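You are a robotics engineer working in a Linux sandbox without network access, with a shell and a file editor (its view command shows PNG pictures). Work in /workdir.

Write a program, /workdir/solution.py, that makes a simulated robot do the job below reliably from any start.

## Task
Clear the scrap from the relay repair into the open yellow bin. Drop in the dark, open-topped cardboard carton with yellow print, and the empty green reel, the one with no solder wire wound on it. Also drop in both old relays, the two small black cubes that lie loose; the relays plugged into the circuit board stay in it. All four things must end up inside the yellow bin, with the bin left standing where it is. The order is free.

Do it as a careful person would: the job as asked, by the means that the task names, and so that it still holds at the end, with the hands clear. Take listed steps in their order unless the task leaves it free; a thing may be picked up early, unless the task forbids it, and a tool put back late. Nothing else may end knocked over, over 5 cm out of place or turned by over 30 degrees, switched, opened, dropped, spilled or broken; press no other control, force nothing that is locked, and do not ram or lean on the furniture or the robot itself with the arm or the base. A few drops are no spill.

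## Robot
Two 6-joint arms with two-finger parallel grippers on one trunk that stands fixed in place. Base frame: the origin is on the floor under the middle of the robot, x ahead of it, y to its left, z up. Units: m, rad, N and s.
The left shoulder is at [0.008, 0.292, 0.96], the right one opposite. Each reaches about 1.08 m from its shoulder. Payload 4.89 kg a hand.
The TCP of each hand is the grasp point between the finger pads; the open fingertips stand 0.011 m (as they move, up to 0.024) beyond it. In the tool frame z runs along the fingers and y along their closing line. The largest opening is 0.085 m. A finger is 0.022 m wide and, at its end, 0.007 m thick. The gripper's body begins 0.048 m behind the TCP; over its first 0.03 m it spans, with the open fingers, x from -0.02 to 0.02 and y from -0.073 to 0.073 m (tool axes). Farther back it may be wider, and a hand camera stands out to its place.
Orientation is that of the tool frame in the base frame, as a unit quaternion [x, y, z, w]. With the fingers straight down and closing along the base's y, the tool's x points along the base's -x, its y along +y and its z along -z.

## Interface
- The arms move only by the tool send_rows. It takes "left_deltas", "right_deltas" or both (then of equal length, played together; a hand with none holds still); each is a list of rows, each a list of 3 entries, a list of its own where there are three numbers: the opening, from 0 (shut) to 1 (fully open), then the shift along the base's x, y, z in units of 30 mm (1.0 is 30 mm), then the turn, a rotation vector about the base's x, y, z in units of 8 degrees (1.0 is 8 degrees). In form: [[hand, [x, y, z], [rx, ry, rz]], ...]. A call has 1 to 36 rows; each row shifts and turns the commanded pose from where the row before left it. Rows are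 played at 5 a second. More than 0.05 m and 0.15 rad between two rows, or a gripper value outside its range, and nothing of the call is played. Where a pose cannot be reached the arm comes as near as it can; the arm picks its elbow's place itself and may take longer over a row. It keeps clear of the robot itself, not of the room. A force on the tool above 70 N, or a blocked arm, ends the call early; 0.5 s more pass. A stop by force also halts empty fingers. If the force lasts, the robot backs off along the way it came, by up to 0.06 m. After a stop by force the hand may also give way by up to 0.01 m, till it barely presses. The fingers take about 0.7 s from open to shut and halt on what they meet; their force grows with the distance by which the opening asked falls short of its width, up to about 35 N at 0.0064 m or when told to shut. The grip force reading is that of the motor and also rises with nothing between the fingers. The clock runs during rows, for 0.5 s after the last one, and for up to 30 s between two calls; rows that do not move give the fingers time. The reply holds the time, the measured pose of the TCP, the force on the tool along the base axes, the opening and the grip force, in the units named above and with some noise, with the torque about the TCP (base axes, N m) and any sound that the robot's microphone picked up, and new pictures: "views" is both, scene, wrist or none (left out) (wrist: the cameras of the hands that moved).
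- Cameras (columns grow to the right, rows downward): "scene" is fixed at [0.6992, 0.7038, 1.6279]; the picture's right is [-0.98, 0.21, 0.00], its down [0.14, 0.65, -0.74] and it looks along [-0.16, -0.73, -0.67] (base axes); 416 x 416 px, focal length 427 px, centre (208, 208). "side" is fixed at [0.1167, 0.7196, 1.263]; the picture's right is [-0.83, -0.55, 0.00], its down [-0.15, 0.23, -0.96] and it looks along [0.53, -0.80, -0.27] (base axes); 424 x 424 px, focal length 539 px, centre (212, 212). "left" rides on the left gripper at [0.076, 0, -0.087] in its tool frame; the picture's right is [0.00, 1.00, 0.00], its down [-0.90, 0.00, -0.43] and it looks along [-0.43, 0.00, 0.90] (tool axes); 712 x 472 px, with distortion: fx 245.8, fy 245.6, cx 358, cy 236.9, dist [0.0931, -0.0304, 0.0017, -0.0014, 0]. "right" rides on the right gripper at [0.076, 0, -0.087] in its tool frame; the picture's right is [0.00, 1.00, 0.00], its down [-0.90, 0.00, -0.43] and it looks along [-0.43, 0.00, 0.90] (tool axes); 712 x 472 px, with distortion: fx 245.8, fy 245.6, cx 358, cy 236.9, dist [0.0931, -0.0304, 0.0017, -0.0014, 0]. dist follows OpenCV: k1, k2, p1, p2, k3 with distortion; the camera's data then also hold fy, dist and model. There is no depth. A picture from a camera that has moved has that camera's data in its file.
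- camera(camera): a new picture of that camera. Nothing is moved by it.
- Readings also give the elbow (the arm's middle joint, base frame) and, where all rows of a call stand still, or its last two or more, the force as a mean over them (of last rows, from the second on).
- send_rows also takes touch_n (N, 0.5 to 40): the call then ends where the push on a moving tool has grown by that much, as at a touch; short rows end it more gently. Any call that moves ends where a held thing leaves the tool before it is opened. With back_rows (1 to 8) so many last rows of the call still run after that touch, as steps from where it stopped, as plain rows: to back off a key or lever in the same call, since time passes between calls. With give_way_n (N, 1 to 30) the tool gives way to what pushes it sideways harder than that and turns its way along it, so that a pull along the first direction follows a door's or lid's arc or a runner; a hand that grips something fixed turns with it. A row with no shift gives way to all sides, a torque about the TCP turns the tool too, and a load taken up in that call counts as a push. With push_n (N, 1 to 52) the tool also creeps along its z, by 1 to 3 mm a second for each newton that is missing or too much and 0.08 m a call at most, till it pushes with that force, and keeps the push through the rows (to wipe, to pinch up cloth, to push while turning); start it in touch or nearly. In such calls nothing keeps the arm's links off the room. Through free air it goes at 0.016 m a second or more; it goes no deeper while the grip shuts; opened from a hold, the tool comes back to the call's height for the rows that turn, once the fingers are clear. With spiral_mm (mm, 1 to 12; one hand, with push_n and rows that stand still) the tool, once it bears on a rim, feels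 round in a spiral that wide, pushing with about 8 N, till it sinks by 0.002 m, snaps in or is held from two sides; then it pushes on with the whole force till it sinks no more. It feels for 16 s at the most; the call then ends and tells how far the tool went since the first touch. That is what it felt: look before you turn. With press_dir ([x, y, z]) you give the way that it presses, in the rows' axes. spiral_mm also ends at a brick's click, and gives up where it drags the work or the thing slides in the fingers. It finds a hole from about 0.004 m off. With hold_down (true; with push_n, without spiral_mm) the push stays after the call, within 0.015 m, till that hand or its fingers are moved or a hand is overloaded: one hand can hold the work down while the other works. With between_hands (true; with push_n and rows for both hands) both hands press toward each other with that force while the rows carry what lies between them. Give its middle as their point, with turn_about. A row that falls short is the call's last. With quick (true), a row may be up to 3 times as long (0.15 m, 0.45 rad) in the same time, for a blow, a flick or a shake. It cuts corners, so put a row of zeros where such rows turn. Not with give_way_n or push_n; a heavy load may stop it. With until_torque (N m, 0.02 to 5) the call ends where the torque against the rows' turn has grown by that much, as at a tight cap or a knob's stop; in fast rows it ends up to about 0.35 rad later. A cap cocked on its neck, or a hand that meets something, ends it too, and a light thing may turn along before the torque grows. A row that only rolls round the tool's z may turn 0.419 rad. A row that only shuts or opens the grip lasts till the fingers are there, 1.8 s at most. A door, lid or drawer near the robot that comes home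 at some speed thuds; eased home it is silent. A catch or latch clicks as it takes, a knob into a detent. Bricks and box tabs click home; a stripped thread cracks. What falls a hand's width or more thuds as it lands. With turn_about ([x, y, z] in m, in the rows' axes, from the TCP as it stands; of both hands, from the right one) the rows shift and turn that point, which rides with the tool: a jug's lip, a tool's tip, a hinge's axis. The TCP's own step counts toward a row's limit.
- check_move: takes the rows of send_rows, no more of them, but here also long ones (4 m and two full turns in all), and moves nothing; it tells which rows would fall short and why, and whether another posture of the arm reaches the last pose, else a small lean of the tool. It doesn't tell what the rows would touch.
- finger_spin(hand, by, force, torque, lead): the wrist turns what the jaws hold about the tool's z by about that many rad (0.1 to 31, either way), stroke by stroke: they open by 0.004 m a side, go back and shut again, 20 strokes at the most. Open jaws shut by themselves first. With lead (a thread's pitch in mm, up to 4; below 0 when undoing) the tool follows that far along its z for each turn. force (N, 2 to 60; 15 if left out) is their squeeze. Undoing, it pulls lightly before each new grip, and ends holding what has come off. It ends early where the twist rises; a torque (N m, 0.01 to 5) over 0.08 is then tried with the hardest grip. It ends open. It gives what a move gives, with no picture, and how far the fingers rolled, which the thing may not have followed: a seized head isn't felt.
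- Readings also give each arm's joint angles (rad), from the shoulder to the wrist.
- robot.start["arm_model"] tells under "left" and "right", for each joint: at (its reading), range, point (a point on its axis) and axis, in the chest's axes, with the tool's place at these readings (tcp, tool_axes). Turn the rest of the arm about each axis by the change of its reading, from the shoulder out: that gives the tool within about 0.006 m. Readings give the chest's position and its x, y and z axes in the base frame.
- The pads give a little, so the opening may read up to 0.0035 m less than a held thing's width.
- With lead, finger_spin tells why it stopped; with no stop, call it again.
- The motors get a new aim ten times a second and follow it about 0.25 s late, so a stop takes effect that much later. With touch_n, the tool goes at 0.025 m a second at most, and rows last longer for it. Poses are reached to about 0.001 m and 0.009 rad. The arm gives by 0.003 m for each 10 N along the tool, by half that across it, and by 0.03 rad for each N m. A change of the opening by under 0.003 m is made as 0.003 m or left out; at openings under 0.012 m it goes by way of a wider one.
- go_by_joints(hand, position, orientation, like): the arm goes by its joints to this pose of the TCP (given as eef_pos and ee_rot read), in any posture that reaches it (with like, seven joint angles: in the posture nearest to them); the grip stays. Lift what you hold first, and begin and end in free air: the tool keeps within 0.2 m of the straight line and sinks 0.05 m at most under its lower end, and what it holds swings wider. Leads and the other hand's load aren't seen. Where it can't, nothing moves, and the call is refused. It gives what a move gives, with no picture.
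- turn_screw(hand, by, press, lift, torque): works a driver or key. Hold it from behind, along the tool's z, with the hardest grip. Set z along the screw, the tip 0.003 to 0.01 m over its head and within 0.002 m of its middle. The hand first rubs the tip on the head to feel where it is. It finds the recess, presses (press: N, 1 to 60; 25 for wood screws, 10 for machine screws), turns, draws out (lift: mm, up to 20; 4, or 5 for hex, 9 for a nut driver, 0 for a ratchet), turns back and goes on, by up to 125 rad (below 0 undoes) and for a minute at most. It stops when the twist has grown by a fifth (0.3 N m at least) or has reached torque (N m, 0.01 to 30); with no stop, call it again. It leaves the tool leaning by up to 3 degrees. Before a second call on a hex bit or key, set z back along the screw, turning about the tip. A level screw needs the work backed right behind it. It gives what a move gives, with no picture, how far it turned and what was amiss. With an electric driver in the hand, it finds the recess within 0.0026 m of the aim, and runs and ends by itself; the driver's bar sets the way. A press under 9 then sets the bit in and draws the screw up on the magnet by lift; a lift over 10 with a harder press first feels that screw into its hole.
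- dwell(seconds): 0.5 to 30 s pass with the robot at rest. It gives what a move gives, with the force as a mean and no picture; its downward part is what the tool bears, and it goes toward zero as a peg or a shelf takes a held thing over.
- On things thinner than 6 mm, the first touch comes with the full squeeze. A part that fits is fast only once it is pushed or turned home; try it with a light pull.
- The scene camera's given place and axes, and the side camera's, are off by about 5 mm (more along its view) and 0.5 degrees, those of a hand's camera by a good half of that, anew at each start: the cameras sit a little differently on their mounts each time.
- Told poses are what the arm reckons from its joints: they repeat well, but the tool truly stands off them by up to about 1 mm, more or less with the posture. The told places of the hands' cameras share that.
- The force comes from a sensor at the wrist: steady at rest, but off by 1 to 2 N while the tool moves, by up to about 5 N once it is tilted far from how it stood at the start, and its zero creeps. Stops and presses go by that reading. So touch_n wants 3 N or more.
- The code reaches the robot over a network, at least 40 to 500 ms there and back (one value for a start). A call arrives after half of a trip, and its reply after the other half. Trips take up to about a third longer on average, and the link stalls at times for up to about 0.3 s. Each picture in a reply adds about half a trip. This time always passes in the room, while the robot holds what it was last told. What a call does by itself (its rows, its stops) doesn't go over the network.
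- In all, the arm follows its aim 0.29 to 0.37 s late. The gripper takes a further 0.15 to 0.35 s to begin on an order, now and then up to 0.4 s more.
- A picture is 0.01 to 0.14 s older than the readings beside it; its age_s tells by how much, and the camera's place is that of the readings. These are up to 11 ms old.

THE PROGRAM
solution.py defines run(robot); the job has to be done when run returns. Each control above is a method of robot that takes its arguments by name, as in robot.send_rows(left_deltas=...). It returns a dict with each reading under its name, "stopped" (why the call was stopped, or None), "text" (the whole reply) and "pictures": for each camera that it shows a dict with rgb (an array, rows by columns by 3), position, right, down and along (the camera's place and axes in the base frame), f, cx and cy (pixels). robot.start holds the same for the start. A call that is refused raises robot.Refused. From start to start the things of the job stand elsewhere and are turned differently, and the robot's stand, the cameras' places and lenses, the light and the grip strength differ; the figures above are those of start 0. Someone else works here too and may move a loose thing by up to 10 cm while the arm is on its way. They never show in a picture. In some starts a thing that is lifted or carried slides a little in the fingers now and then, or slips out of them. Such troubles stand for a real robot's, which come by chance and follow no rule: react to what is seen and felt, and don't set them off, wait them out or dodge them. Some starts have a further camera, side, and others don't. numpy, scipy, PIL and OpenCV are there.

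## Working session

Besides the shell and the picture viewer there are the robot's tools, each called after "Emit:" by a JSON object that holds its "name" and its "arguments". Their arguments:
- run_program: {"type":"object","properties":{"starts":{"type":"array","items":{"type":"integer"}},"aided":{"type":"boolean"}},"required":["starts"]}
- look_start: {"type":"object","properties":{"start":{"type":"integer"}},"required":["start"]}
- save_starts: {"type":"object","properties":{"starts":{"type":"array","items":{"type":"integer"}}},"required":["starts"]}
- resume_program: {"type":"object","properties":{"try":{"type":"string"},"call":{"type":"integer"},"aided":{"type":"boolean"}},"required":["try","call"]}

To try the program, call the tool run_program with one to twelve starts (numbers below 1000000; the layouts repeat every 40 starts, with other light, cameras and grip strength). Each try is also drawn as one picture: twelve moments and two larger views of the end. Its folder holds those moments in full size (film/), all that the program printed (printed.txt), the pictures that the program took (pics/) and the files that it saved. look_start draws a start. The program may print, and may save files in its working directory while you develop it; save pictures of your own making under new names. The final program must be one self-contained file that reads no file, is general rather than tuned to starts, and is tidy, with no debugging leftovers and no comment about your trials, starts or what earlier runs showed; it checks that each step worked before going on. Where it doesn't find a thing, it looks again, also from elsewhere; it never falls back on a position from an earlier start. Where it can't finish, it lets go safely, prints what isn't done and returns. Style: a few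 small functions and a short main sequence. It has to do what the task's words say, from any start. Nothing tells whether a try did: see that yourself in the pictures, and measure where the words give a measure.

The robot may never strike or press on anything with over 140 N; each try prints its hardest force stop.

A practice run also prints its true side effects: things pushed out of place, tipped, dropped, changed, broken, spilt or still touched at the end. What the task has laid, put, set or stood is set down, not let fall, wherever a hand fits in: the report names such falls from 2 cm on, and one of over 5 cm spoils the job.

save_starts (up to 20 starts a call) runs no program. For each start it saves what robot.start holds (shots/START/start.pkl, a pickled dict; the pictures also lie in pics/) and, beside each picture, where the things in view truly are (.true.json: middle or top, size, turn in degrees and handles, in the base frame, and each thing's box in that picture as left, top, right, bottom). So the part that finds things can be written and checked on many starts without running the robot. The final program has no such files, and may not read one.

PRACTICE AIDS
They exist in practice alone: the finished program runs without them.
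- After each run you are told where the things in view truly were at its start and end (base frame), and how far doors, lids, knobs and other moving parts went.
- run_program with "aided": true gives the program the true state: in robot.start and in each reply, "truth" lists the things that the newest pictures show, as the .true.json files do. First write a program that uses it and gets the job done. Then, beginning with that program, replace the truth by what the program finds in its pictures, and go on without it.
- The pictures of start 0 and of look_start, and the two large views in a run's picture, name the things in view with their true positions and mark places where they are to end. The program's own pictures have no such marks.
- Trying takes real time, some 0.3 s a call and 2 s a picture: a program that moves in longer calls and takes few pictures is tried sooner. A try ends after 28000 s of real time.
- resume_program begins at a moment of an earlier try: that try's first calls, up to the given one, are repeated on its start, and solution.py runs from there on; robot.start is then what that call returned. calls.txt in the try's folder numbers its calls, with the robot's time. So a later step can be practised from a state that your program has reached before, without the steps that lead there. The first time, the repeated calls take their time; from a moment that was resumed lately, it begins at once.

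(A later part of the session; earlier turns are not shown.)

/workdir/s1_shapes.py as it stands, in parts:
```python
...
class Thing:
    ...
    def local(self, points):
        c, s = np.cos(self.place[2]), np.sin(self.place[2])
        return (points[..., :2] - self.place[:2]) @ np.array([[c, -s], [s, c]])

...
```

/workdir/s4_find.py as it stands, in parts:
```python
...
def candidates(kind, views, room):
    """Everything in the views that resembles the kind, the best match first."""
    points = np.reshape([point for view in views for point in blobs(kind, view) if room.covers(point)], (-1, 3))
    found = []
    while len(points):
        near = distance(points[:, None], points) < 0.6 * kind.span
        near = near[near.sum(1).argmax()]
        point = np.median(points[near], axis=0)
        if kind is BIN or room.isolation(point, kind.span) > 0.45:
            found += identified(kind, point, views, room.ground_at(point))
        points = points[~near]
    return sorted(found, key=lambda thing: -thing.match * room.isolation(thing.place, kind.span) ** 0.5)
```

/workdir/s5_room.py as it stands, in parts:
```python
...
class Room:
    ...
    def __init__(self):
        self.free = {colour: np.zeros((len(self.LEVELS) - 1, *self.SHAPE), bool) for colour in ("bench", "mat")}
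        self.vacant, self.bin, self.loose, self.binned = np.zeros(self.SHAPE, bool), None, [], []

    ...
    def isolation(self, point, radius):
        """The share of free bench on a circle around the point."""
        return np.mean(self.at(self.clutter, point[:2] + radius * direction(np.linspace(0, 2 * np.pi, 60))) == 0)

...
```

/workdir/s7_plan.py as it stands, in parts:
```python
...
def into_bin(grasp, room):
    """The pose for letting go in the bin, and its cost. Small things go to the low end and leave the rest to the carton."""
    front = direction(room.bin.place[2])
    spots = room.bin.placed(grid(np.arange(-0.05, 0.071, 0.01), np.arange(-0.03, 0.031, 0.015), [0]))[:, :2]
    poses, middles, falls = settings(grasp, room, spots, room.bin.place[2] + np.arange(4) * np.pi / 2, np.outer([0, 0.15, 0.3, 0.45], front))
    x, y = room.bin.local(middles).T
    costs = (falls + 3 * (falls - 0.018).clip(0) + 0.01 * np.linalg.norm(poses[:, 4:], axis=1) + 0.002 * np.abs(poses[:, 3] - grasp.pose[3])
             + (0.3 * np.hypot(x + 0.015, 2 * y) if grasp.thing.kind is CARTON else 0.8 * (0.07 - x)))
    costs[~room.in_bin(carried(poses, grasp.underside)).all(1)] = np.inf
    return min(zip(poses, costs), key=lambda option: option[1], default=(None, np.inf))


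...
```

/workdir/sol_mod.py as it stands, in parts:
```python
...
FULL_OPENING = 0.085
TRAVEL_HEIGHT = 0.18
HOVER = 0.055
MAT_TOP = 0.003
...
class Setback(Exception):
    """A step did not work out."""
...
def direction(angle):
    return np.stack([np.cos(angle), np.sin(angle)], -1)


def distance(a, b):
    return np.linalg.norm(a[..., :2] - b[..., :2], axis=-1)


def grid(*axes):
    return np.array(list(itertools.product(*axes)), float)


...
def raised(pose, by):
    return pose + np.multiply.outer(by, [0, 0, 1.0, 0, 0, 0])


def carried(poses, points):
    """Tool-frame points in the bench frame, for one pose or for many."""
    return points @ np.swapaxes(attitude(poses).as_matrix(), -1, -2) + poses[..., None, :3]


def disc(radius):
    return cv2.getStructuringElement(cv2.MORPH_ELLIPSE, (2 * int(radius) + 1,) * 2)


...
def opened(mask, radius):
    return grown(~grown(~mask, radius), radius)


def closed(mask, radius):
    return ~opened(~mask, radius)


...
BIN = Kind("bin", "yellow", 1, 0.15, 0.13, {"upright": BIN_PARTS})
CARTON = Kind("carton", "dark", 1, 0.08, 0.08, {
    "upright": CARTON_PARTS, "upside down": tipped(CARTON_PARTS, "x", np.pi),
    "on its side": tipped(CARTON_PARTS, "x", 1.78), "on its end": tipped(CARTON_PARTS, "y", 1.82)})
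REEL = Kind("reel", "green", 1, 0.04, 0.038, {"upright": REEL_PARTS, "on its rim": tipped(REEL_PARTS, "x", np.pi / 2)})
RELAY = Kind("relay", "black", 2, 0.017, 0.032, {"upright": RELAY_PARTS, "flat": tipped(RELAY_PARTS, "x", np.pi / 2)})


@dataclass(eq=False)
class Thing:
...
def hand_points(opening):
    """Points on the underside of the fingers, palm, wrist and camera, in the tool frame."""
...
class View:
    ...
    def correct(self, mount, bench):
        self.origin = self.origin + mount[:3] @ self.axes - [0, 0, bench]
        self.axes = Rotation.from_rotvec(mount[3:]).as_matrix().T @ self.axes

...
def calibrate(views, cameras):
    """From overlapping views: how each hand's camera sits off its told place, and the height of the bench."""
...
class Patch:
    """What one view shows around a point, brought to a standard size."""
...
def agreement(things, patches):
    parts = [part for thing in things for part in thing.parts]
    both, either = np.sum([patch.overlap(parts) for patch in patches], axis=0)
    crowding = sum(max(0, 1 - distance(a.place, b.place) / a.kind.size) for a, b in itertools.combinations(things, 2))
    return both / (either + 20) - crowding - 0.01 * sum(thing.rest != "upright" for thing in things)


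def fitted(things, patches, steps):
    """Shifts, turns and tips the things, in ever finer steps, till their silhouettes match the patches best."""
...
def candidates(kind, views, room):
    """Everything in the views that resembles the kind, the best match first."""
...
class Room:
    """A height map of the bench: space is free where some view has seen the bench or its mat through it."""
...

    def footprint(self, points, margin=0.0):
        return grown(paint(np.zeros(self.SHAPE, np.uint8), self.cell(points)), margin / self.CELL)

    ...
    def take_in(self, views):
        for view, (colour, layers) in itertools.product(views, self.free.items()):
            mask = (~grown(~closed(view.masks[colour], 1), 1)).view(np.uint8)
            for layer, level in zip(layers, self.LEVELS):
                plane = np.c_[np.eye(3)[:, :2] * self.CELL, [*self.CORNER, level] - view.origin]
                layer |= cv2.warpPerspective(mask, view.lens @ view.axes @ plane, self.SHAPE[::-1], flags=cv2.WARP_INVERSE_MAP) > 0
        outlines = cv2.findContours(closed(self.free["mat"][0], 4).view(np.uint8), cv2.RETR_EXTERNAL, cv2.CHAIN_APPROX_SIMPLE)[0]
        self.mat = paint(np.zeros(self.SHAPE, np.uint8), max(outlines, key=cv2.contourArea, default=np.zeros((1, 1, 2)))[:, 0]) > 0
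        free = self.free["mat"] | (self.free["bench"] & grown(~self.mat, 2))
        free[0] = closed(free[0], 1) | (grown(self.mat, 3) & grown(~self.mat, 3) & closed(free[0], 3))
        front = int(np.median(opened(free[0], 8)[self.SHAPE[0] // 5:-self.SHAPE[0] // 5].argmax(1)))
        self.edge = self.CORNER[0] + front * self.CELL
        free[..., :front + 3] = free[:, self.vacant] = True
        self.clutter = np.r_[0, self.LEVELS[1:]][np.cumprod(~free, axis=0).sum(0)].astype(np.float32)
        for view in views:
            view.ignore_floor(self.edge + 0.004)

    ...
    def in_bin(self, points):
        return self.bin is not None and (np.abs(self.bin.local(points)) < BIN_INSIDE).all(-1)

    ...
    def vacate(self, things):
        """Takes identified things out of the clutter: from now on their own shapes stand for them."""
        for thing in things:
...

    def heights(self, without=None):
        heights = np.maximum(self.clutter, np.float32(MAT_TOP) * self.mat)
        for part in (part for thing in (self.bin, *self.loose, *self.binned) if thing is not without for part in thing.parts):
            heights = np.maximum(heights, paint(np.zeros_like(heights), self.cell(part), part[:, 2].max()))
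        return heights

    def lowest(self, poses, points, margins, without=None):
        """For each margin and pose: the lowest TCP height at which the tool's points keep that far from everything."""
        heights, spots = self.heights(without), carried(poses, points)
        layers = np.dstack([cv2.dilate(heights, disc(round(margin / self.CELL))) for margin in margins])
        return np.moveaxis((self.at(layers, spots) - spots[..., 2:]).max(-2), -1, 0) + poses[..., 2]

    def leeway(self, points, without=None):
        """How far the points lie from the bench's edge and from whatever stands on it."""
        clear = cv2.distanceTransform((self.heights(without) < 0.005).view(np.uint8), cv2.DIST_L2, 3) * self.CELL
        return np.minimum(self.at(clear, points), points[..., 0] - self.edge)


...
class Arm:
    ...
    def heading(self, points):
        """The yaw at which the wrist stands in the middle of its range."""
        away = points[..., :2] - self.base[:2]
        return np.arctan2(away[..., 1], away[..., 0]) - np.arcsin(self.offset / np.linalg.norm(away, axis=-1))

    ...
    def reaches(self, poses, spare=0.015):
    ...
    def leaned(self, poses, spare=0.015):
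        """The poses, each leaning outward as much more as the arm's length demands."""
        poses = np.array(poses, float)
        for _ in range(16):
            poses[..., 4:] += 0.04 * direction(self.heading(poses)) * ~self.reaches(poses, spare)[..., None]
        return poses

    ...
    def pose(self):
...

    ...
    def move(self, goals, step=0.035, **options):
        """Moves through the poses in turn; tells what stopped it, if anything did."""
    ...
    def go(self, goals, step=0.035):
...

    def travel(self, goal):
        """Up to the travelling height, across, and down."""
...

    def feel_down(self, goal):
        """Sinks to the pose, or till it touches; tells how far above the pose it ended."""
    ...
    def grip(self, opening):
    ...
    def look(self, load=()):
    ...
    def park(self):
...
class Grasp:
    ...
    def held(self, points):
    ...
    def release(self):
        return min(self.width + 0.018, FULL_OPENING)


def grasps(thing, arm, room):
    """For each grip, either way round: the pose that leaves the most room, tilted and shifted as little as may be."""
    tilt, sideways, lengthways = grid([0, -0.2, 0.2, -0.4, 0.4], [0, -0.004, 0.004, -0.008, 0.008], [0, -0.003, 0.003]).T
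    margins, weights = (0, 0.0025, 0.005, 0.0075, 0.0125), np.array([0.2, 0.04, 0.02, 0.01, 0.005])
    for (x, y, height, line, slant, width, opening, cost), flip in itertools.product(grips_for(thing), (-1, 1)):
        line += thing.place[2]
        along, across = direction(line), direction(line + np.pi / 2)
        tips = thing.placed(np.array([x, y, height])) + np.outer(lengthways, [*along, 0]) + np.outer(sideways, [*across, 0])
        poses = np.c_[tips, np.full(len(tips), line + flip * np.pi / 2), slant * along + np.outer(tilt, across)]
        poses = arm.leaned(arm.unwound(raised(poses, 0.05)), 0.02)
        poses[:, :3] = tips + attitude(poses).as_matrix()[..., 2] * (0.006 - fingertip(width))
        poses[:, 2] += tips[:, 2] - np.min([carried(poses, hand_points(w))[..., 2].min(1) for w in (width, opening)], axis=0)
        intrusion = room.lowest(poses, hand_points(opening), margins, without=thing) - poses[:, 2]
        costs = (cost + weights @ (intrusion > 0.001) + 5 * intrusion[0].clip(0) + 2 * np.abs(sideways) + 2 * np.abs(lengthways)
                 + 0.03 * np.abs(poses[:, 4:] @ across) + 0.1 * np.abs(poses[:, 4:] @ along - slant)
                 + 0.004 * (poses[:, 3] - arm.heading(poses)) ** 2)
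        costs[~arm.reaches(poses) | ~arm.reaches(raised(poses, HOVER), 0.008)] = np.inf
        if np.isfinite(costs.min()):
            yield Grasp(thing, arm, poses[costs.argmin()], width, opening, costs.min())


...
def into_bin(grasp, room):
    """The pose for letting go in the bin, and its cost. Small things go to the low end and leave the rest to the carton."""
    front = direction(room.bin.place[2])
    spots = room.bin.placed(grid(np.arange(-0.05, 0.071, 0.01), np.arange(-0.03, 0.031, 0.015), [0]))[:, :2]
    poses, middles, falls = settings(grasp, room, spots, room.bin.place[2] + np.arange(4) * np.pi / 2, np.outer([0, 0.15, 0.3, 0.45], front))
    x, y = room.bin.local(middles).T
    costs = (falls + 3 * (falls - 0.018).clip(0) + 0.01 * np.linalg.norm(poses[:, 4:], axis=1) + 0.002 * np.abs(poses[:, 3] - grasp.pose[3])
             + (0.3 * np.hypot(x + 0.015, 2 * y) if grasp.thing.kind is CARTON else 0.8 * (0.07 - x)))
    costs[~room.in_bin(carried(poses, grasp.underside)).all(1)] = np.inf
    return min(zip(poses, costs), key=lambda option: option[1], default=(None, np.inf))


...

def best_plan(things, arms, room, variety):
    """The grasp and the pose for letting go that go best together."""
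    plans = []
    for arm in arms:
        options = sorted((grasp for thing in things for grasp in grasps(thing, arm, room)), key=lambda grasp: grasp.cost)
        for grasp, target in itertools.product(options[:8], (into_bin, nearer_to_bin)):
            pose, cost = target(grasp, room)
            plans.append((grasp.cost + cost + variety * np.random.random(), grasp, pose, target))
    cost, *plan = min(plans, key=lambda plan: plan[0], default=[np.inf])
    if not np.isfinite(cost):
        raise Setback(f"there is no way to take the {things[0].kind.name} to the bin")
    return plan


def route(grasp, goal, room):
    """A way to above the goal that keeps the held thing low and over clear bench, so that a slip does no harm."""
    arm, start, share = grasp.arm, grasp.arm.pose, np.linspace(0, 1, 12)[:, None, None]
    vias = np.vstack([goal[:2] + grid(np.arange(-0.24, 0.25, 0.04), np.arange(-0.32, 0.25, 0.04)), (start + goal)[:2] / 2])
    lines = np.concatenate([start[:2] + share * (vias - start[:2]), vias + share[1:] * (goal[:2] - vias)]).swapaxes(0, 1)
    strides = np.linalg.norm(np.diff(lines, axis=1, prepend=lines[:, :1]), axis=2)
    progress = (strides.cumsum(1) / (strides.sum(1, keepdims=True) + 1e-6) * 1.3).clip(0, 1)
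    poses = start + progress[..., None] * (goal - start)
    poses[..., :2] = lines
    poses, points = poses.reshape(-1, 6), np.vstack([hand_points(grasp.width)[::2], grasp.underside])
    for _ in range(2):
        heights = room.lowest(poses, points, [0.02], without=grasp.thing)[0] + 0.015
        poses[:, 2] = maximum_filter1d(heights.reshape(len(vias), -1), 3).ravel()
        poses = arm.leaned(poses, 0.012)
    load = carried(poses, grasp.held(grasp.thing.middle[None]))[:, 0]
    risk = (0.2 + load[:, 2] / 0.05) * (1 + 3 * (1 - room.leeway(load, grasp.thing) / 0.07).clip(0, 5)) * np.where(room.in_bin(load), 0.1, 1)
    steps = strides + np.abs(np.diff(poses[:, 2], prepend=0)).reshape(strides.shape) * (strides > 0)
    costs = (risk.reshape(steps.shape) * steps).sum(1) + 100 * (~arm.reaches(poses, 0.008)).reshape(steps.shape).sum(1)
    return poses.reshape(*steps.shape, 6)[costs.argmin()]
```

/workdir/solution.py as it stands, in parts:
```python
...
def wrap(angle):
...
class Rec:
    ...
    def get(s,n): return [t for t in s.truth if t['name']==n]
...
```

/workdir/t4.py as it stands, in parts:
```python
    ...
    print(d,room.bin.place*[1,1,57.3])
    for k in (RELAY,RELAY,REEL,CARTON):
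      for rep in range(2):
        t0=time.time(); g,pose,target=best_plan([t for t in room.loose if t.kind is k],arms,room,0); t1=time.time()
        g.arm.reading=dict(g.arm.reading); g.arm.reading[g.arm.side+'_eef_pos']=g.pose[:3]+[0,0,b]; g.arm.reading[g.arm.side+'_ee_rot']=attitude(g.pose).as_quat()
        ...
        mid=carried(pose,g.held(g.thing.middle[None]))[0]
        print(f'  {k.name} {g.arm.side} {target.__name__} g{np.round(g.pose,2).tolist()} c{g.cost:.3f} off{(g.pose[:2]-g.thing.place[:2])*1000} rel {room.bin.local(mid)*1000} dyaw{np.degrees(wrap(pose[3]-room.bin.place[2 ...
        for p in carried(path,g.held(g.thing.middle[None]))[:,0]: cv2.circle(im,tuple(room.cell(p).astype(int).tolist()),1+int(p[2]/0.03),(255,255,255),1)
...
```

View /workdir/v/a.png

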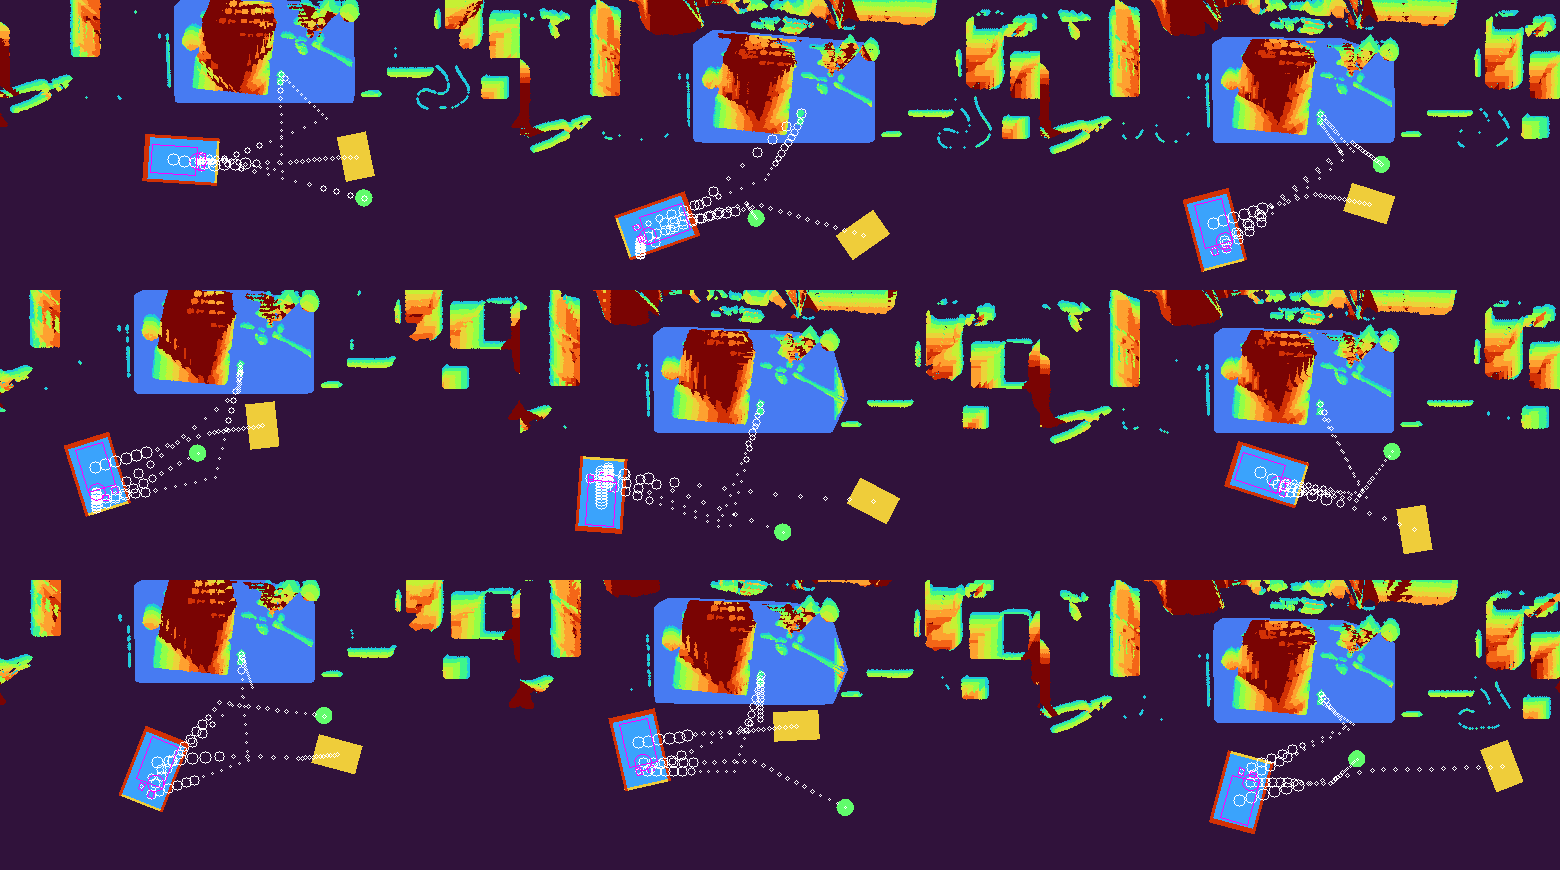

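```bash
cd /workdir && python - <<'E'
s=open('s6_arm.py').read()
s=s.replace("np.arcsin(self.offset / np.linalg.norm(away, axis=-1))","np.arcsin(self.offset / np.linalg.norm(away, axis=-1).clip(0.2))")
s=s.replace('''        for _ in range(16):
            poses[..., 4:] += 0.04 * direction(self.heading(poses)) * ~self.reaches(poses, spare)[..., None]
''','''        for _ in range(13):
            poses[..., 4:] += 0.05 * direction(self.heading(poses)) * ~self.reaches(poses, spare)[..., None]
''')
open('s6_arm.py','w').write(s)
s=open('s5_room.py').read()
s=s.replace('closed(self.free["mat"][0], 4).view','opened(closed(self.free["mat"][0], 2), 3).view')
a=s.index("    def heights"); b=s.index("    def leeway")
s=s[:a]+'''    def heights(self, without=None):
        heights = np.maximum(self.clutter, np.float32(MAT_TOP) * self.mat)
        for thing in (self.bin, *self.loose, *self.binned):
            for part in thing.parts * (thing is not without):
                pins = self.footprint(part, self.CELL * (thing.kind is RELAY))
                heights[pins] = heights[pins].clip(part[:, 2].max())
        return heights

    def lowest(self, poses, points, margins, without=None):
        """For each margin and pose: the lowest TCP height at which the tool's points keep that far from everything."""
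        heights, spots = self.heights(without), carried(poses, points)
        cells = self.index(spots)
        return np.array([(cv2.dilate(heights, disc(round(margin / self.CELL))).take(cells) - spots[..., 2]).max(-1)
                         for margin in margins]) + poses[..., 2]

'''+s[b:]
a=s.index("    def at("); b=s.index("    def footprint")
s=s[:a]+'''    def index(self, points):
        columns, rows = (((points[..., i] - self.CORNER[i]) / self.CELL + 0.5).astype(int) for i in (0, 1))
        return np.ravel_multi_index((rows, columns), self.SHAPE, mode="clip")

    def at(self, layer, points):
        return layer.take(self.index(points))

'''+s[b:]
open('s5_room.py','w').write(s)
s=open('s7_plan.py').read()
s=s.replace("grid(np.arange(-0.05, 0.071, 0.01), np.arange(-0.03, 0.031, 0.015), [0])","grid(np.arange(-0.025, 0.071, 0.005), np.arange(-0.028, 0.03, 0.014), [0])")
s=s.replace("np.outer([0, 0.15, 0.3, 0.45], front)","np.outer([0, 0.25, 0.45], front)")
s=s.replace("0.3 * np.hypot(x + 0.015, 2 * y) if grasp.thing.kind is CARTON else 0.8 * (0.07 - x))","np.hypot(x + 0.02, y) if grasp.thing.kind is CARTON else 0.07 - x - 0.1 * np.abs(y))")
s=s.replace("min(self.width + 0.018, FULL_OPENING)","min(max(self.width + 0.012, 0.022), FULL_OPENING)")
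s=s.replace("vias = np.vstack([goal[:2] + grid(np.arange(-0.24, 0.25, 0.04), np.arange(-0.32, 0.25, 0.04)), (start + goal)[:2] / 2])","vias = np.vstack([grid(room.edge + np.arange(0.06, 0.35, 0.04), np.arange(-0.25, 0.5, 0.04)), (start + goal)[:2] / 2])")
a=s.index("def best_plan"); b=s.index("def route")
s=s[:a]+'''def best_plan(things, arms, room, variety):
    """The grasp, and where to take it, that go best together. Variety keeps a failed plan from coming up again."""
    options = [sorted((grasp for thing in things for grasp in grasps(thing, arm, room, variety)), key=lambda grasp: grasp.cost) for arm in arms]
    plans = []
    for target in (into_bin, nearer_to_bin):
        plans += [(grasp.cost + target(grasp, room)[1], grasp, target) for of_arm in options for grasp in of_arm[:4]]
        cost, *plan = min(plans, key=lambda plan: plan[0], default=[np.inf])
        if cost < 0.25:
            break
    if not np.isfinite(cost):
        raise Setback(f"there is no way to take the {things[0].kind.name} to the bin")
    return plan


'''+s[b:]
s=s.replace("def grasps(thing, arm, room):","def grasps(thing, arm, room, variety):")
s=s.replace("width, opening, costs.min())","width, opening, costs.min() + variety * np.random.random())")
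open('s7_plan.py','w').write(s)
s=open('t4.py').read()
s=s.replace("g,pose,target=best_plan([t for t in room.loose if t.kind is k],arms,room,0);","g,target=best_plan([t for t in room.loose if t.kind is k],arms,room,0); pose,cc=target(g,room);").replace("(RELAY,RELAY,REEL,CARTON)","(REEL,RELAY,RELAY,CARTON)").replace("c{g.cost:.3f}","c{g.cost:.3f}+{cc:.3f}")
open('t4.py','w').write(s)
E
cat > s8_job.py <<'E'


# ---------------------------------------------------------------- the job

SURVEY = [(0.58, 0.42, 0.36, 0, 0), (0.72, 0.38, 0.33, 0.6, 0), (0.68, 0.24, 0.31, -0.9, 0),
          (0.76, 0.08, 0.25, 0, 0.3), (0.68, 0.12, 0.32, 0.4, -0.3)]


def make_way(arms, arm):
    for other in arms:
        if other is not arm:
            other.park()


def survey(arms, shift=0.0):
    """Views of the whole bench, the first half from the one hand and the second from the other."""
    views = []
    for arm in arms:
        make_way(arms, arm)
        for x, y, z, yaw, lean in SURVEY:
            arm.travel(arm.leaned([x - shift, (y - shift) * arm.outward, z, (yaw - 8 * shift) * arm.outward, lean, 0]))
            views.append(arm.look())
    return views


def take_stock(views, room):
    """Notes where the bin stands and what else in the views looks like a part of the scrap."""
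    room.take_in(views)
    bins = candidates(BIN, views, room)
    if not bins or bins[0].match < 0.75:
        raise Setback("the bin is not to be seen")
    room.bin, room.leads = bins[0], []
    for kind in SCRAP:
        room.leads += [thing for thing in candidates(kind, views, room) if not room.in_bin(thing.place)][:kind.count + 2]
    room.loose = [thing for kind in SCRAP for thing in of(kind, room.leads)[:kind.count] if convincing(thing, room)]
    room.vacate([room.bin, *room.loose])


def get_bearings(arms, room, shift):
    views = survey(arms, shift)
    mounts, bench = calibrate(views, np.repeat([0, 1], len(SURVEY)))
    for number, arm in enumerate(arms):
        arm.mount, arm.bench = arm.mount + mounts[number], arm.bench + bench
        for view in views[number * len(SURVEY):][:len(SURVEY)]:
            view.correct(mounts[number], bench)
    take_stock(views, room)


def of(kind, things):
    return [thing for thing in things if thing.kind is kind]


def convincing(thing, room):
    """Things among the clutter must match well; less will do where the bench is known to hold nothing else."""
    within_other = any(other.kind is not thing.kind and distance(other.place, thing.place) < other.kind.size / 2 for other in room.loose)
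    return not within_other and thing.match > (0.65 if room.at(room.clutter, thing.place) == 0 else 0.82)


def look_closely(point, size, arms, room):
    """Two views of the point from above, by the arm that gets there more easily."""
    options = []
    for arm in arms:
        poses = arm.leaned([[*point[:2], 0.085 + size, arm.heading(point) + turn, 0, 0] for turn in (0.5, -0.5)])
        poses[:, 2] = max(0.085 + size, room.lowest(poses, hand_points(FULL_OPENING), [0.04]).max() + 0.02)
        poses = arm.leaned(poses)
        options.append((np.abs(poses[:, 4:]).sum() + distance(arm.pose, point) + 9 * (~arm.reaches(poses)).sum(), arm, poses))
    _, arm, poses = min(options, key=lambda option: option[0])
    make_way(arms, arm)
    arm.travel(poses[0])
    arm.grip(FULL_OPENING)
    views = [arm.look()]
    arm.go(poses[1])
    views.append(arm.look())
    room.take_in(views)
    return views


def examine(kind, point, arms, room):
    """The things of this kind that lie at or near the point, seen from straight above them."""
    for _ in range(3):
        views = look_closely(point, kind.size, arms, room)
        found = [thing for thing in candidates(kind, views, room)
                 if distance(thing.place, point) < 0.2 and not room.in_bin(thing.place) and convincing(thing, room)]
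        found = found[:kind.count - len(of(kind, room.binned))]
        if not found or distance(found[0].place, point) < 0.04:
            break
        point = found[0].place
    room.loose = [thing for thing in room.loose if thing.kind is not kind or distance(thing.place, point) > 0.15] + found
    room.vacate(found)
    return found


def locate(kind, arms, room):
    """Follows up what is known of the thing's whereabouts; failing that, looks over the whole bench again."""
    for shift in (None, 0.05, -0.03):
        if shift:
            take_stock(survey(arms, shift), room)
        while leads := of(kind, room.loose + room.leads):
            room.leads = [lead for lead in room.leads if lead.kind is not kind or distance(lead.place, leads[0].place) > 0.05]
            room.loose = [thing for thing in room.loose if thing is not leads[0]]
            if found := examine(kind, leads[0].place, arms, room):
                return found
    return []


def pick_up(grasp, room):
    arm, thing = grasp.arm, grasp.thing
    arm.grip(grasp.opening)
    arm.travel(raised(grasp.pose, HOVER))
    company = [other for other in of(thing.kind, room.loose) if distance(other.place, thing.place) < 0.04]
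    view = arm.look()
    if agreement(company, [Patch(view, thing.kind, thing.middle)]) < thing.match - 0.2:
        raise Setback(f"the {thing.kind.name} no longer lies where it was seen")
    if arm.feel_down(grasp.pose) > 0.007:
        raise Setback(f"the fingers met something on their way to the {thing.kind.name}")
    arm.grip(0)
    if not (arm.holding and 0.55 * grasp.width - 0.002 < arm.width < 1.3 * grasp.width + 0.005):
        raise Setback(f"the fingers did not close on the {thing.kind.name}")


def follow_bin(view, room):
    """Brings the bin's place up to date; tells if it was found near where it was believed to be."""
    patches = [Patch(view, BIN, room.bin.middle)]
    if agreement([room.bin], patches) > 0.85:
        return True
    fit = max((thing for thing in [*fitted([room.bin], patches, (0.5, 0.5, 0.3, 0.12, 0.06, 0.03)), *candidates(BIN, [view], room)]), key=lambda thing: thing.match)
    if fit.match > 0.85:
        room.bin = fit
    return False


def carry(grasp, target, room):
    """Takes the held thing to above its place and returns the pose for letting go."""
    arm, thing = grasp.arm, grasp.thing
    for _ in range(3):
        goal, cost = target(grasp, room)
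        if not np.isfinite(cost):
            break
        arm.go(route(grasp, goal, room), 0.025)
        load = [(part - thing.middle) * 1.2 + thing.middle for part in thing.parts]
        if target is not into_bin or follow_bin(arm.look([grasp.held(part) for part in load]), room):
            return goal
    raise Setback("the bin is not where it can be reached")


def put_down(grasp, goal, room):
    arm = grasp.arm
    above = arm.feel_down(goal)
    if not arm.holding or above > 0.03:
        raise Setback(f"the {grasp.thing.kind.name} did not get down to its place")
    arm.grip(grasp.release)
    arm.go(arm.leaned(raised(arm.pose, 0.1)), 0.02)


def let_go(arm):
    """Sets down whatever the hand holds, where it is, and takes the hand up."""
    if arm.holding:
        arm.feel_down(raised(arm.pose, 0.015 - arm.pose[2]))
        arm.grip(arm.width + 0.015)
    arm.move(arm.leaned(raised(arm.pose, max(TRAVEL_HEIGHT - arm.pose[2], 0))), 0.02)


def look_into_bin(kind, arms, room):
    """Notes the things of this kind that lie in the bin."""
    views = look_closely(room.bin.place + [0.05, 0, 0], 0.095, arms, room)
    follow_bin(views[0], room)
    inside = [thing for thing in candidates(kind, views, room) if room.in_bin(thing.place) and thing.match > 0.55]
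    room.binned = [thing for thing in room.binned if thing.kind is not kind] + inside[:kind.count]


def transfer(things, arms, room, variety):
    """One attempt to bring one of the things into the bin, or else within reach of it."""
    grasp, target = best_plan(things, arms, room, variety)
    arm, thing = grasp.arm, grasp.thing
    make_way(arms, arm)
    try:
        pick_up(grasp, room)
        put_down(grasp, carry(grasp, target, room), room)
    except Setback as setback:
        print(f"Setback: {setback}")
    middle = carried(arm.pose, grasp.held(thing.middle[None]))[0]
    let_go(arm)
    room.loose.remove(thing)
    room.leads.insert(0, replace(thing, place=np.r_[middle[:2], 0]))
    if distance(middle, room.bin.place) < 0.17:
        before = len(of(thing.kind, room.binned))
        look_into_bin(thing.kind, arms, room)
        if len(of(thing.kind, room.binned)) > before:
            del room.leads[0]


def clear_away(kind, arms, room):
    for attempt in range(5 * kind.count):
        try:
            if len(of(kind, room.binned)) == kind.count or not (things := locate(kind, arms, room)):
                return
            transfer(things, arms, room, variety=0.02 * max(attempt - kind.count, 0))
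        except Setback as setback:
            print(f"Setback: {setback}")
            for arm in arms:
                let_go(arm)


def run(robot):
    arms, room = [Arm(robot, "right"), Arm(robot, "left")], Room()
    get_bearings(arms, room, 0)
    for kind in SCRAP:
        clear_away(kind, arms, room)
    for arm in arms:
        arm.park()
    missing = [kind.name for kind in SCRAP for _ in range(kind.count - len(of(kind, room.binned)))]
    print(f"Not seen in the bin: {', '.join(missing)}." if missing else "All four things are in the bin.")
E
python - <<'E'
s=open('/workdir/s1_shapes.py').read()
s=s.replace('''np.pi / 2)})


@dataclass(eq=False)''','''np.pi / 2)})
SCRAP = (REEL, RELAY, CARTON)


@dataclass(eq=False)''')
open('/workdir/s1_shapes.py','w').write(s)
E
python t4.py 4; wc -l sol_mod.py
```

```text
runs/007_start114 [  0.7   0.2 266.4]
  reel right into_bin g[0.6, -0.26, 0.03, 0.01, 0.0, 0.0] c0.000+0.037 off[0. 0.] rel [ 45. -14.] dyaw90 lean0.20 fall5 zmax0.145 t2.0 0.4
  relay left into_bin g[0.89, -0.05, 0.04, 1.43, 0.4, 0.05] c0.055+0.025 off[-7.2 -0.9] rel [55. 28.] dyaw90 lean0.40 fall0 zmax0.150 t2.2 0.3
  relay right into_bin g[0.91, -0.06, 0.03, 0.91, 0.24, 0.32] c0.027+0.054 off[-6.8 -8.8] rel [55. 28.] dyaw90 lean0.00 fall17 zmax0.149 t2.0 0.4
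  carton left into_bin g[0.66, -0.25, 0.05, -1.37, -0.14, -0.27] c0.012+0.060 off[-49.   -5.6] rel [-20.  -0.] dyaw90 lean0.45 fall21 zmax0.201 t1.9 0.5
runs/007_start41 [  0.5   0.3 109.5]
  reel left into_bin g[0.55, 0.06, 0.03, 0.0, 0.0, 0.0] c0.001+0.037 off[0. 0.] rel [ 45. -14.] dyaw-90 lean0.25 fall5 zmax0.146 t2.3 0.3
  relay right into_bin g[0.82, -0.06, 0.03, -0.22, -0.2, 0.14] c0.056+0.023 off[ 7.5 -3.5] rel [55. 28.] dyaw-90 lean0.21 fall2 zmax0.148 t2.1 0.3
  relay left into_bin g[0.79, -0.06, 0.03, -1.71, 0.07, 0.18] c0.017+0.051 off[-1.3 -3.3] rel [55. 28.] dyaw-90 lean0.19 fall16 zmax0.145 t1.7 0.3
  carton right into_bin g[0.48, -0.17, 0.05, 0.61, -0.13, 0.18] c0.000+0.032 off[-27.8  39.8] rel [-20.  -0.] dyaw-90 lean0.45 fall14 zmax0.189 t1.6 0.4
runs/007_start44 [  0.5   0.2 194.8]
  reel right into_bin g[0.69, -0.2, 0.03, -0.43, 0.0, 0.0] c0.001+0.040 off[0. 0.] rel [45. 14.] dyaw90 lean0.25 fall6 zmax0.147 t1.7 0.3
  relay left into_bin g[0.82, -0.06, 0.03, -0.6, 0.05, -0.02] c0.052+0.029 off[ 0.8 -4.4] rel [ 50. -28.] dyaw90 lean0.25 fall2 zmax0.145 t2.1 0.3
  relay right into_bin g[0.79, -0.05, 0.03, 1.52, 0.0, 0.0] c0.006+0.058 off[0. 0.] rel [ 55. -28.] dyaw-90 lean0.00 fall19 zmax0.142 t1.7 0.3
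  carton left into_bin g[0.58, -0.22, 0.05, -0.3, -0.07, -0.21] c0.001+0.034 off[-14.5 -46.3] rel [-20.   0.] dyaw90 lean0.45 fall14 zmax0.189 t1.7 0.4
runs/007_start46 [  0.6   0.4 197.4]
  reel left into_bin g[0.69, 0.15, 0.03, -0.82, 0.0, 0.0] c0.002+0.038 off[0. 0.] rel [45. 14.] dyaw90 lean0.25 fall5 zmax0.146 t1.6 0.3
  relay left into_bin g[0.88, 0.04, 0.03, 0.33, 0.38, 0.13] c0.065+0.027 off[-13.4  -7.7] rel [ 55. -28.] dyaw-90 lean0.25 fall3 zmax0.151 t2.9 0.4
  relay left into_bin g[0.91, 0.04, 0.03, 0.97, 0.26, 0.13] c0.041+0.056 off[-6.9 -5.6] rel [ 55. -28.] dyaw-90 lean0.00 fall18 zmax0.150 t2.4 0.3
  carton left into_bin g[0.71, -0.01, 0.05, -1.46, -0.22, -0.02] c0.004+0.032 off[-48.2  -5.4] rel [-20.  -0.] dyaw90 lean0.45 fall14 zmax0.189 t1.6 0.4
920 sol_mod.py
```

```bash
cd /workdir && python - <<'E'
s=open('s1_shapes.py').read()
s=s.replace("SCRAP = (REEL, RELAY, CARTON)","SCRAP = (RELAY, REEL, CARTON)")
open('s1_shapes.py','w').write(s)
s=open('s5_room.py').read()
s=s.replace("(self.bin, *self.loose, *self.binned)","(self.bin, *self.loose)")
s=s.replace("self.vacant, self.bin, self.loose, self.binned = np.zeros(self.SHAPE, bool), None, [], []","self.vacant, self.bin = np.zeros(self.SHAPE, bool), None\n        self.loose, self.binned, self.leads = [], [], []")
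open('s5_room.py','w').write(s)
s=open('s7_plan.py').read()
s=s.replace('''             + (np.hypot(x + 0.02, y) if grasp.thing.kind is CARTON else 0.07 - x - 0.1 * np.abs(y)))
''','''             + np.hypot(x - slot[0], np.abs(y) - slot[1]) + sum((0.04 - distance(middles, other.place)).clip(0) for other in room.binned))
''')
s=s.replace("    x, y = room.bin.local(middles).T\n","    (x, y), slot = room.bin.local(middles).T, {RELAY: (0.07, 0.04), REEL: (0.07, 0), CARTON: (-0.025, 0)}[grasp.thing.kind]\n")
s=s.replace("np.arange(-0.025, 0.071, 0.005), np.arange(-0.028, 0.03, 0.014)","np.arange(-0.027, 0.07, 0.005), np.arange(-0.032, 0.033, 0.016)")
open('s7_plan.py','w').write(s)
s=open('s4_find.py').read()
s=s.replace('''    return sorted(found, key=lambda thing: -thing.match * room.isolation(thing.place, kind.span) ** 0.5)
''','''    found.sort(key=lambda thing: -thing.match * room.isolation(thing.place, kind.span) ** 0.5)
    return [thing for n, thing in enumerate(found) if all(distance(thing.place, better.place) > 0.7 * kind.size for better in found[:n])]
''')
open('s4_find.py','w').write(s)
E
cat > d_wrap.py <<'E'


# ======================================================= DEV ONLY
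import pickle, time as _time
_LOG = open('log.txt', 'w'); _N = [0]; _print = print
np.set_printoptions(precision=3, suppress=True, linewidth=200)
def log(*a):
    _print(*a, file=_LOG, flush=True)
def print(*a):
    log('PRINT', *a); _print(*a)
def _s(x):
    if isinstance(x, Thing): return f'{x.kind.name}/{x.rest}({x.place[0]:.4f},{x.place[1]:.4f},{np.degrees(wrap(x.place[2])):.0f}|{x.match:.2f})'
    if isinstance(x, Grasp): return f'Grasp[{x.arm.side} {_s(x.thing)} {x.pose} c{x.cost:.3f}]'
    if isinstance(x, (list, tuple)): return '[' + ', '.join(_s(i) for i in x[:6]) + ']'
    if isinstance(x, Kind): return x.name
    if isinstance(x, Arm): return x.side
    if isinstance(x, View): return f'v{x.n}'
    if isinstance(x, Room): return ''
    if isinstance(x, np.ndarray) and x.ndim == 2 and len(x) > 6: return f'path z {x[:, 2]}'
    if callable(x): return x.__name__
    return str(x)
def _trace(name, args=True):
    f = globals()[name]
    def g(*a, **k):
        t = _time.process_time(); r = f(*a, **k)
        log(name, _s(a) if args else '', '->', _s(r), f'{_time.process_time() - t:.1f}s'); return r
    g.__name__ = name; globals()[name] = g
for _n in ('candidates', 'examine', 'best_plan', 'carry', 'follow_bin'): _trace(_n)
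_trace('calibrate', False)
_look = Arm.look
def _look2(self, load=()):
    cam = self.robot.camera
    got = {}
    class R:
        def __getattr__(s, n): return getattr(rob, n)
        def camera(s, **k):
            o = rob.camera(**k); got.update(o); return o
    rob = self.robot; self.robot = R()
    try: v = _look(self, load)
    finally: self.robot = rob
    v.n = _N[0]; _N[0] += 1
    p = dict(got['pictures'][self.side]); p.update(pose=raised(self.pose, self.bench), width=self.width, cam=self.side, mount=self.mount, bench=self.bench, load=list(load), truth=got.get('truth'))
    pickle.dump(p, open(f'snap_{v.n:03d}_{self.side}.pkl', 'wb'))
    log(f'  look v{v.n}', self.side, self.pose, 't', self.reading['time_s'])
    return v
Arm.look = _look2
_send = Arm.send
def _send2(self, rows, **o):
    r = _send(self, rows, **o)
    if r or o or not any(any(x[1]) for x in rows): log('  send', self.side, len(rows), o, self.pose, 'w', self.width, 'F', self.reading[self.side + '_ft_force'], 'STOP' * bool(r), r or '')
    return r
Arm.send = _send2
_pu = pick_up
def pick_up(grasp, room):
    ag = agreement
    def a2(t, p):
        r = ag(t, p); log('  hover agreement', round(r, 2), 'vs', round(grasp.thing.match, 2)); return r
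    globals()['agreement'] = a2
    try: return _pu(grasp, room)
    finally: globals()['agreement'] = ag
E
cat > mk.sh <<'E'
#!/bin/bash
cd /workdir; cat s[0-9]_*.py $@ > solution.py; python -m py_compile solution.py && wc -l solution.py
E
chmod +x mk.sh; ./mk.sh d_wrap.py; python t4.py 2
```

```text
982 solution.py
runs/007_start114 [  0.7   0.2 266.4]
  reel right into_bin g[0.6, -0.26, 0.03, 0.01, 0.0, 0.0] c0.000+0.040 off[0. 0.] rel [43.  0.] dyaw90 lean0.20 fall4 zmax0.098 t1.7 0.4
  relay left into_bin g[0.89, -0.05, 0.04, 1.43, 0.4, 0.05] c0.055+0.039 off[-7.2 -0.9] rel [53. 32.] dyaw90 lean0.40 fall1 zmax0.150 t2.0 0.3
  relay right into_bin g[0.91, -0.06, 0.03, 0.91, 0.24, 0.32] c0.027+0.058 off[-6.8 -8.8] rel [ 58. -16.] dyaw90 lean0.21 fall3 zmax0.124 t1.6 0.3
  carton left into_bin g[0.66, -0.25, 0.05, -1.37, -0.14, -0.27] c0.012+0.020 off[-49.   -5.6] rel [-17.  -0.] dyaw90 lean0.30 fall0 zmax0.168 t1.6 0.4
runs/007_start41 [  0.5   0.3 109.5]
  reel left into_bin g[0.55, 0.06, 0.03, 0.0, 0.0, 0.0] c0.001+0.041 off[0. 0.] rel [43.  0.] dyaw-90 lean0.25 fall5 zmax0.146 t1.7 0.3
  relay right into_bin g[0.82, -0.06, 0.03, -0.22, -0.2, 0.14] c0.056+0.036 off[ 7.5 -3.5] rel [53. 32.] dyaw-90 lean0.21 fall2 zmax0.148 t2.1 0.3
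  relay right into_bin g[0.8, -0.05, 0.03, 1.43, 0.0, 0.0] c0.005+0.044 off[0. 0.] rel [ 48. -32.] dyaw-90 lean0.25 fall2 zmax0.144 t1.7 0.3
  carton right into_bin g[0.48, -0.17, 0.05, 0.61, -0.13, 0.18] c0.000+0.012 off[-27.8  39.8] rel [-22.  -0.] dyaw-90 lean0.22 fall0 zmax0.167 t1.6 0.4
```

Emit:
{"name": "run_program", "arguments": {"starts": [1,3]}}

```text
start 1: the program ran to its end; ended at 365 s after 171 calls; force stops 0; side effects: none; picture: runs/008_start1/film.png
truly, at the start (base frame, m): box of wood screws middle [0.511, -0.206, 0.876], turned -56.0 degrees; scrap parts bin middle [0.534, 0.304, 0.9], turned -160.0 degrees; empty reel middle [0.553, 0.059, 0.862], turned -66.0 degrees; old relay middle [0.794, -0.054, 0.861], turned 15.0 degrees; old relay middle [0.816, -0.052, 0.861], turned -135.0 degrees; red test clip middle [0.762, -0.278, 0.858], turned -90.0 degrees
truly, at the end (base frame, m): box of wood screws middle [0.534, 0.299, 0.895], turned -71.0 degrees; scrap parts bin middle [0.534, 0.304, 0.9], turned -160.0 degrees; empty reel middle [0.519, 0.344, 0.865], turned -37.0 degrees; old relay middle [0.548, 0.363, 0.862], turned -165.0 degrees; old relay middle [0.484, 0.347, 0.862], turned -29.0 degrees
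truly, parts that move: test key slides from 0 (shut) to 2 (open) mm: -0 at the start, -0 to -0 on the way, -0 at the end; meter dial turns from 0 (shut) to 120 (open) degrees: 0 at the start, 0 to 0 on the way, 0 at the end; volt dial turns from 0 (shut) to 270 (open) degrees: 0 at the start, 0 to 0 on the way, 0 at the end; key ring turns from -70 (shut) to 70 (open) degrees: -0 at the start, -0 to -0 on the way, -0 at the end; black tweezers leg turns from 0 (shut) to 2 (open) degrees: -0 at the start, -0 to -0 on the way, -0 at the end; cover flap turns from 0 (shut) to 110 (open) degrees: -0 at the start, -0 to -0 on the way, -0 at the end; preheater power key slides from 0 (shut) to 2 (open) mm: -0 at the start, -0 to -0 on the way, -0 at the end; station power key slides from 0 (shut) to 2 (open) mm: -0 at the start, -0 to -0 on the way, -0 at the end
Setback: the bin is not where it can be reached
Setback: the bin is not where it can be reached
Setback: the bin is not where it can be reached
Setback: the bin is not where it can be reached
All four things are in the bin.

start 3: the program ran to its end; ended at 478 s after 185 calls; force stops 0; side effects: none; picture: runs/008_start3/film.png
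truly, at the start (base frame, m): box of wood screws middle [0.769, -0.402, 0.876], turned -82.0 degrees; scrap parts bin middle [0.657, 0.18, 0.9], turned 2.0 degrees; empty reel middle [0.769, 0.177, 0.862], turned -173.0 degrees; old relay middle [0.894, 0.046, 0.861], turned 15.0 degrees; old relay middle [0.916, 0.048, 0.861], turned -135.0 degrees
truly, at the end (base frame, m): box of wood screws middle [0.656, 0.188, 0.893], turned -87.0 degrees; scrap parts bin middle [0.657, 0.18, 0.9], turned 2.0 degrees; empty reel middle [0.66, 0.128, 0.865], turned -163.0 degrees; old relay middle [0.688, 0.122, 0.862], turned 2.0 degrees; old relay middle [0.63, 0.101, 0.862], turned 48.0 degrees
truly, parts that move: test key slides from 0 (shut) to 2 (open) mm: -0 at the start, -0 to -0 on the way, -0 at the end; cover flap turns from 0 (shut) to 110 (open) degrees: -0 at the start, -0 to -0 on the way, -0 at the end; black tweezers leg turns from 0 (shut) to 2 (open) degrees: -0 at the start, -0 to -0 on the way, -0 at the end; key ring turns from -70 (shut) to 70 (open) degrees: -0 at the start, -0 to -0 on the way, -0 at the end; meter dial turns from 0 (shut) to 120 (open) degrees: 0 at the start, 0 to 0 on the way, 0 at the end
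Setback: the relay no longer lies where it was seen
Setback: the bin is not where it can be reached
Setback: the bin is not where it can be reached
Setback: the bin is not where it can be reached
Setback: the bin is not where it can be reached
All four things are in the bin.
```

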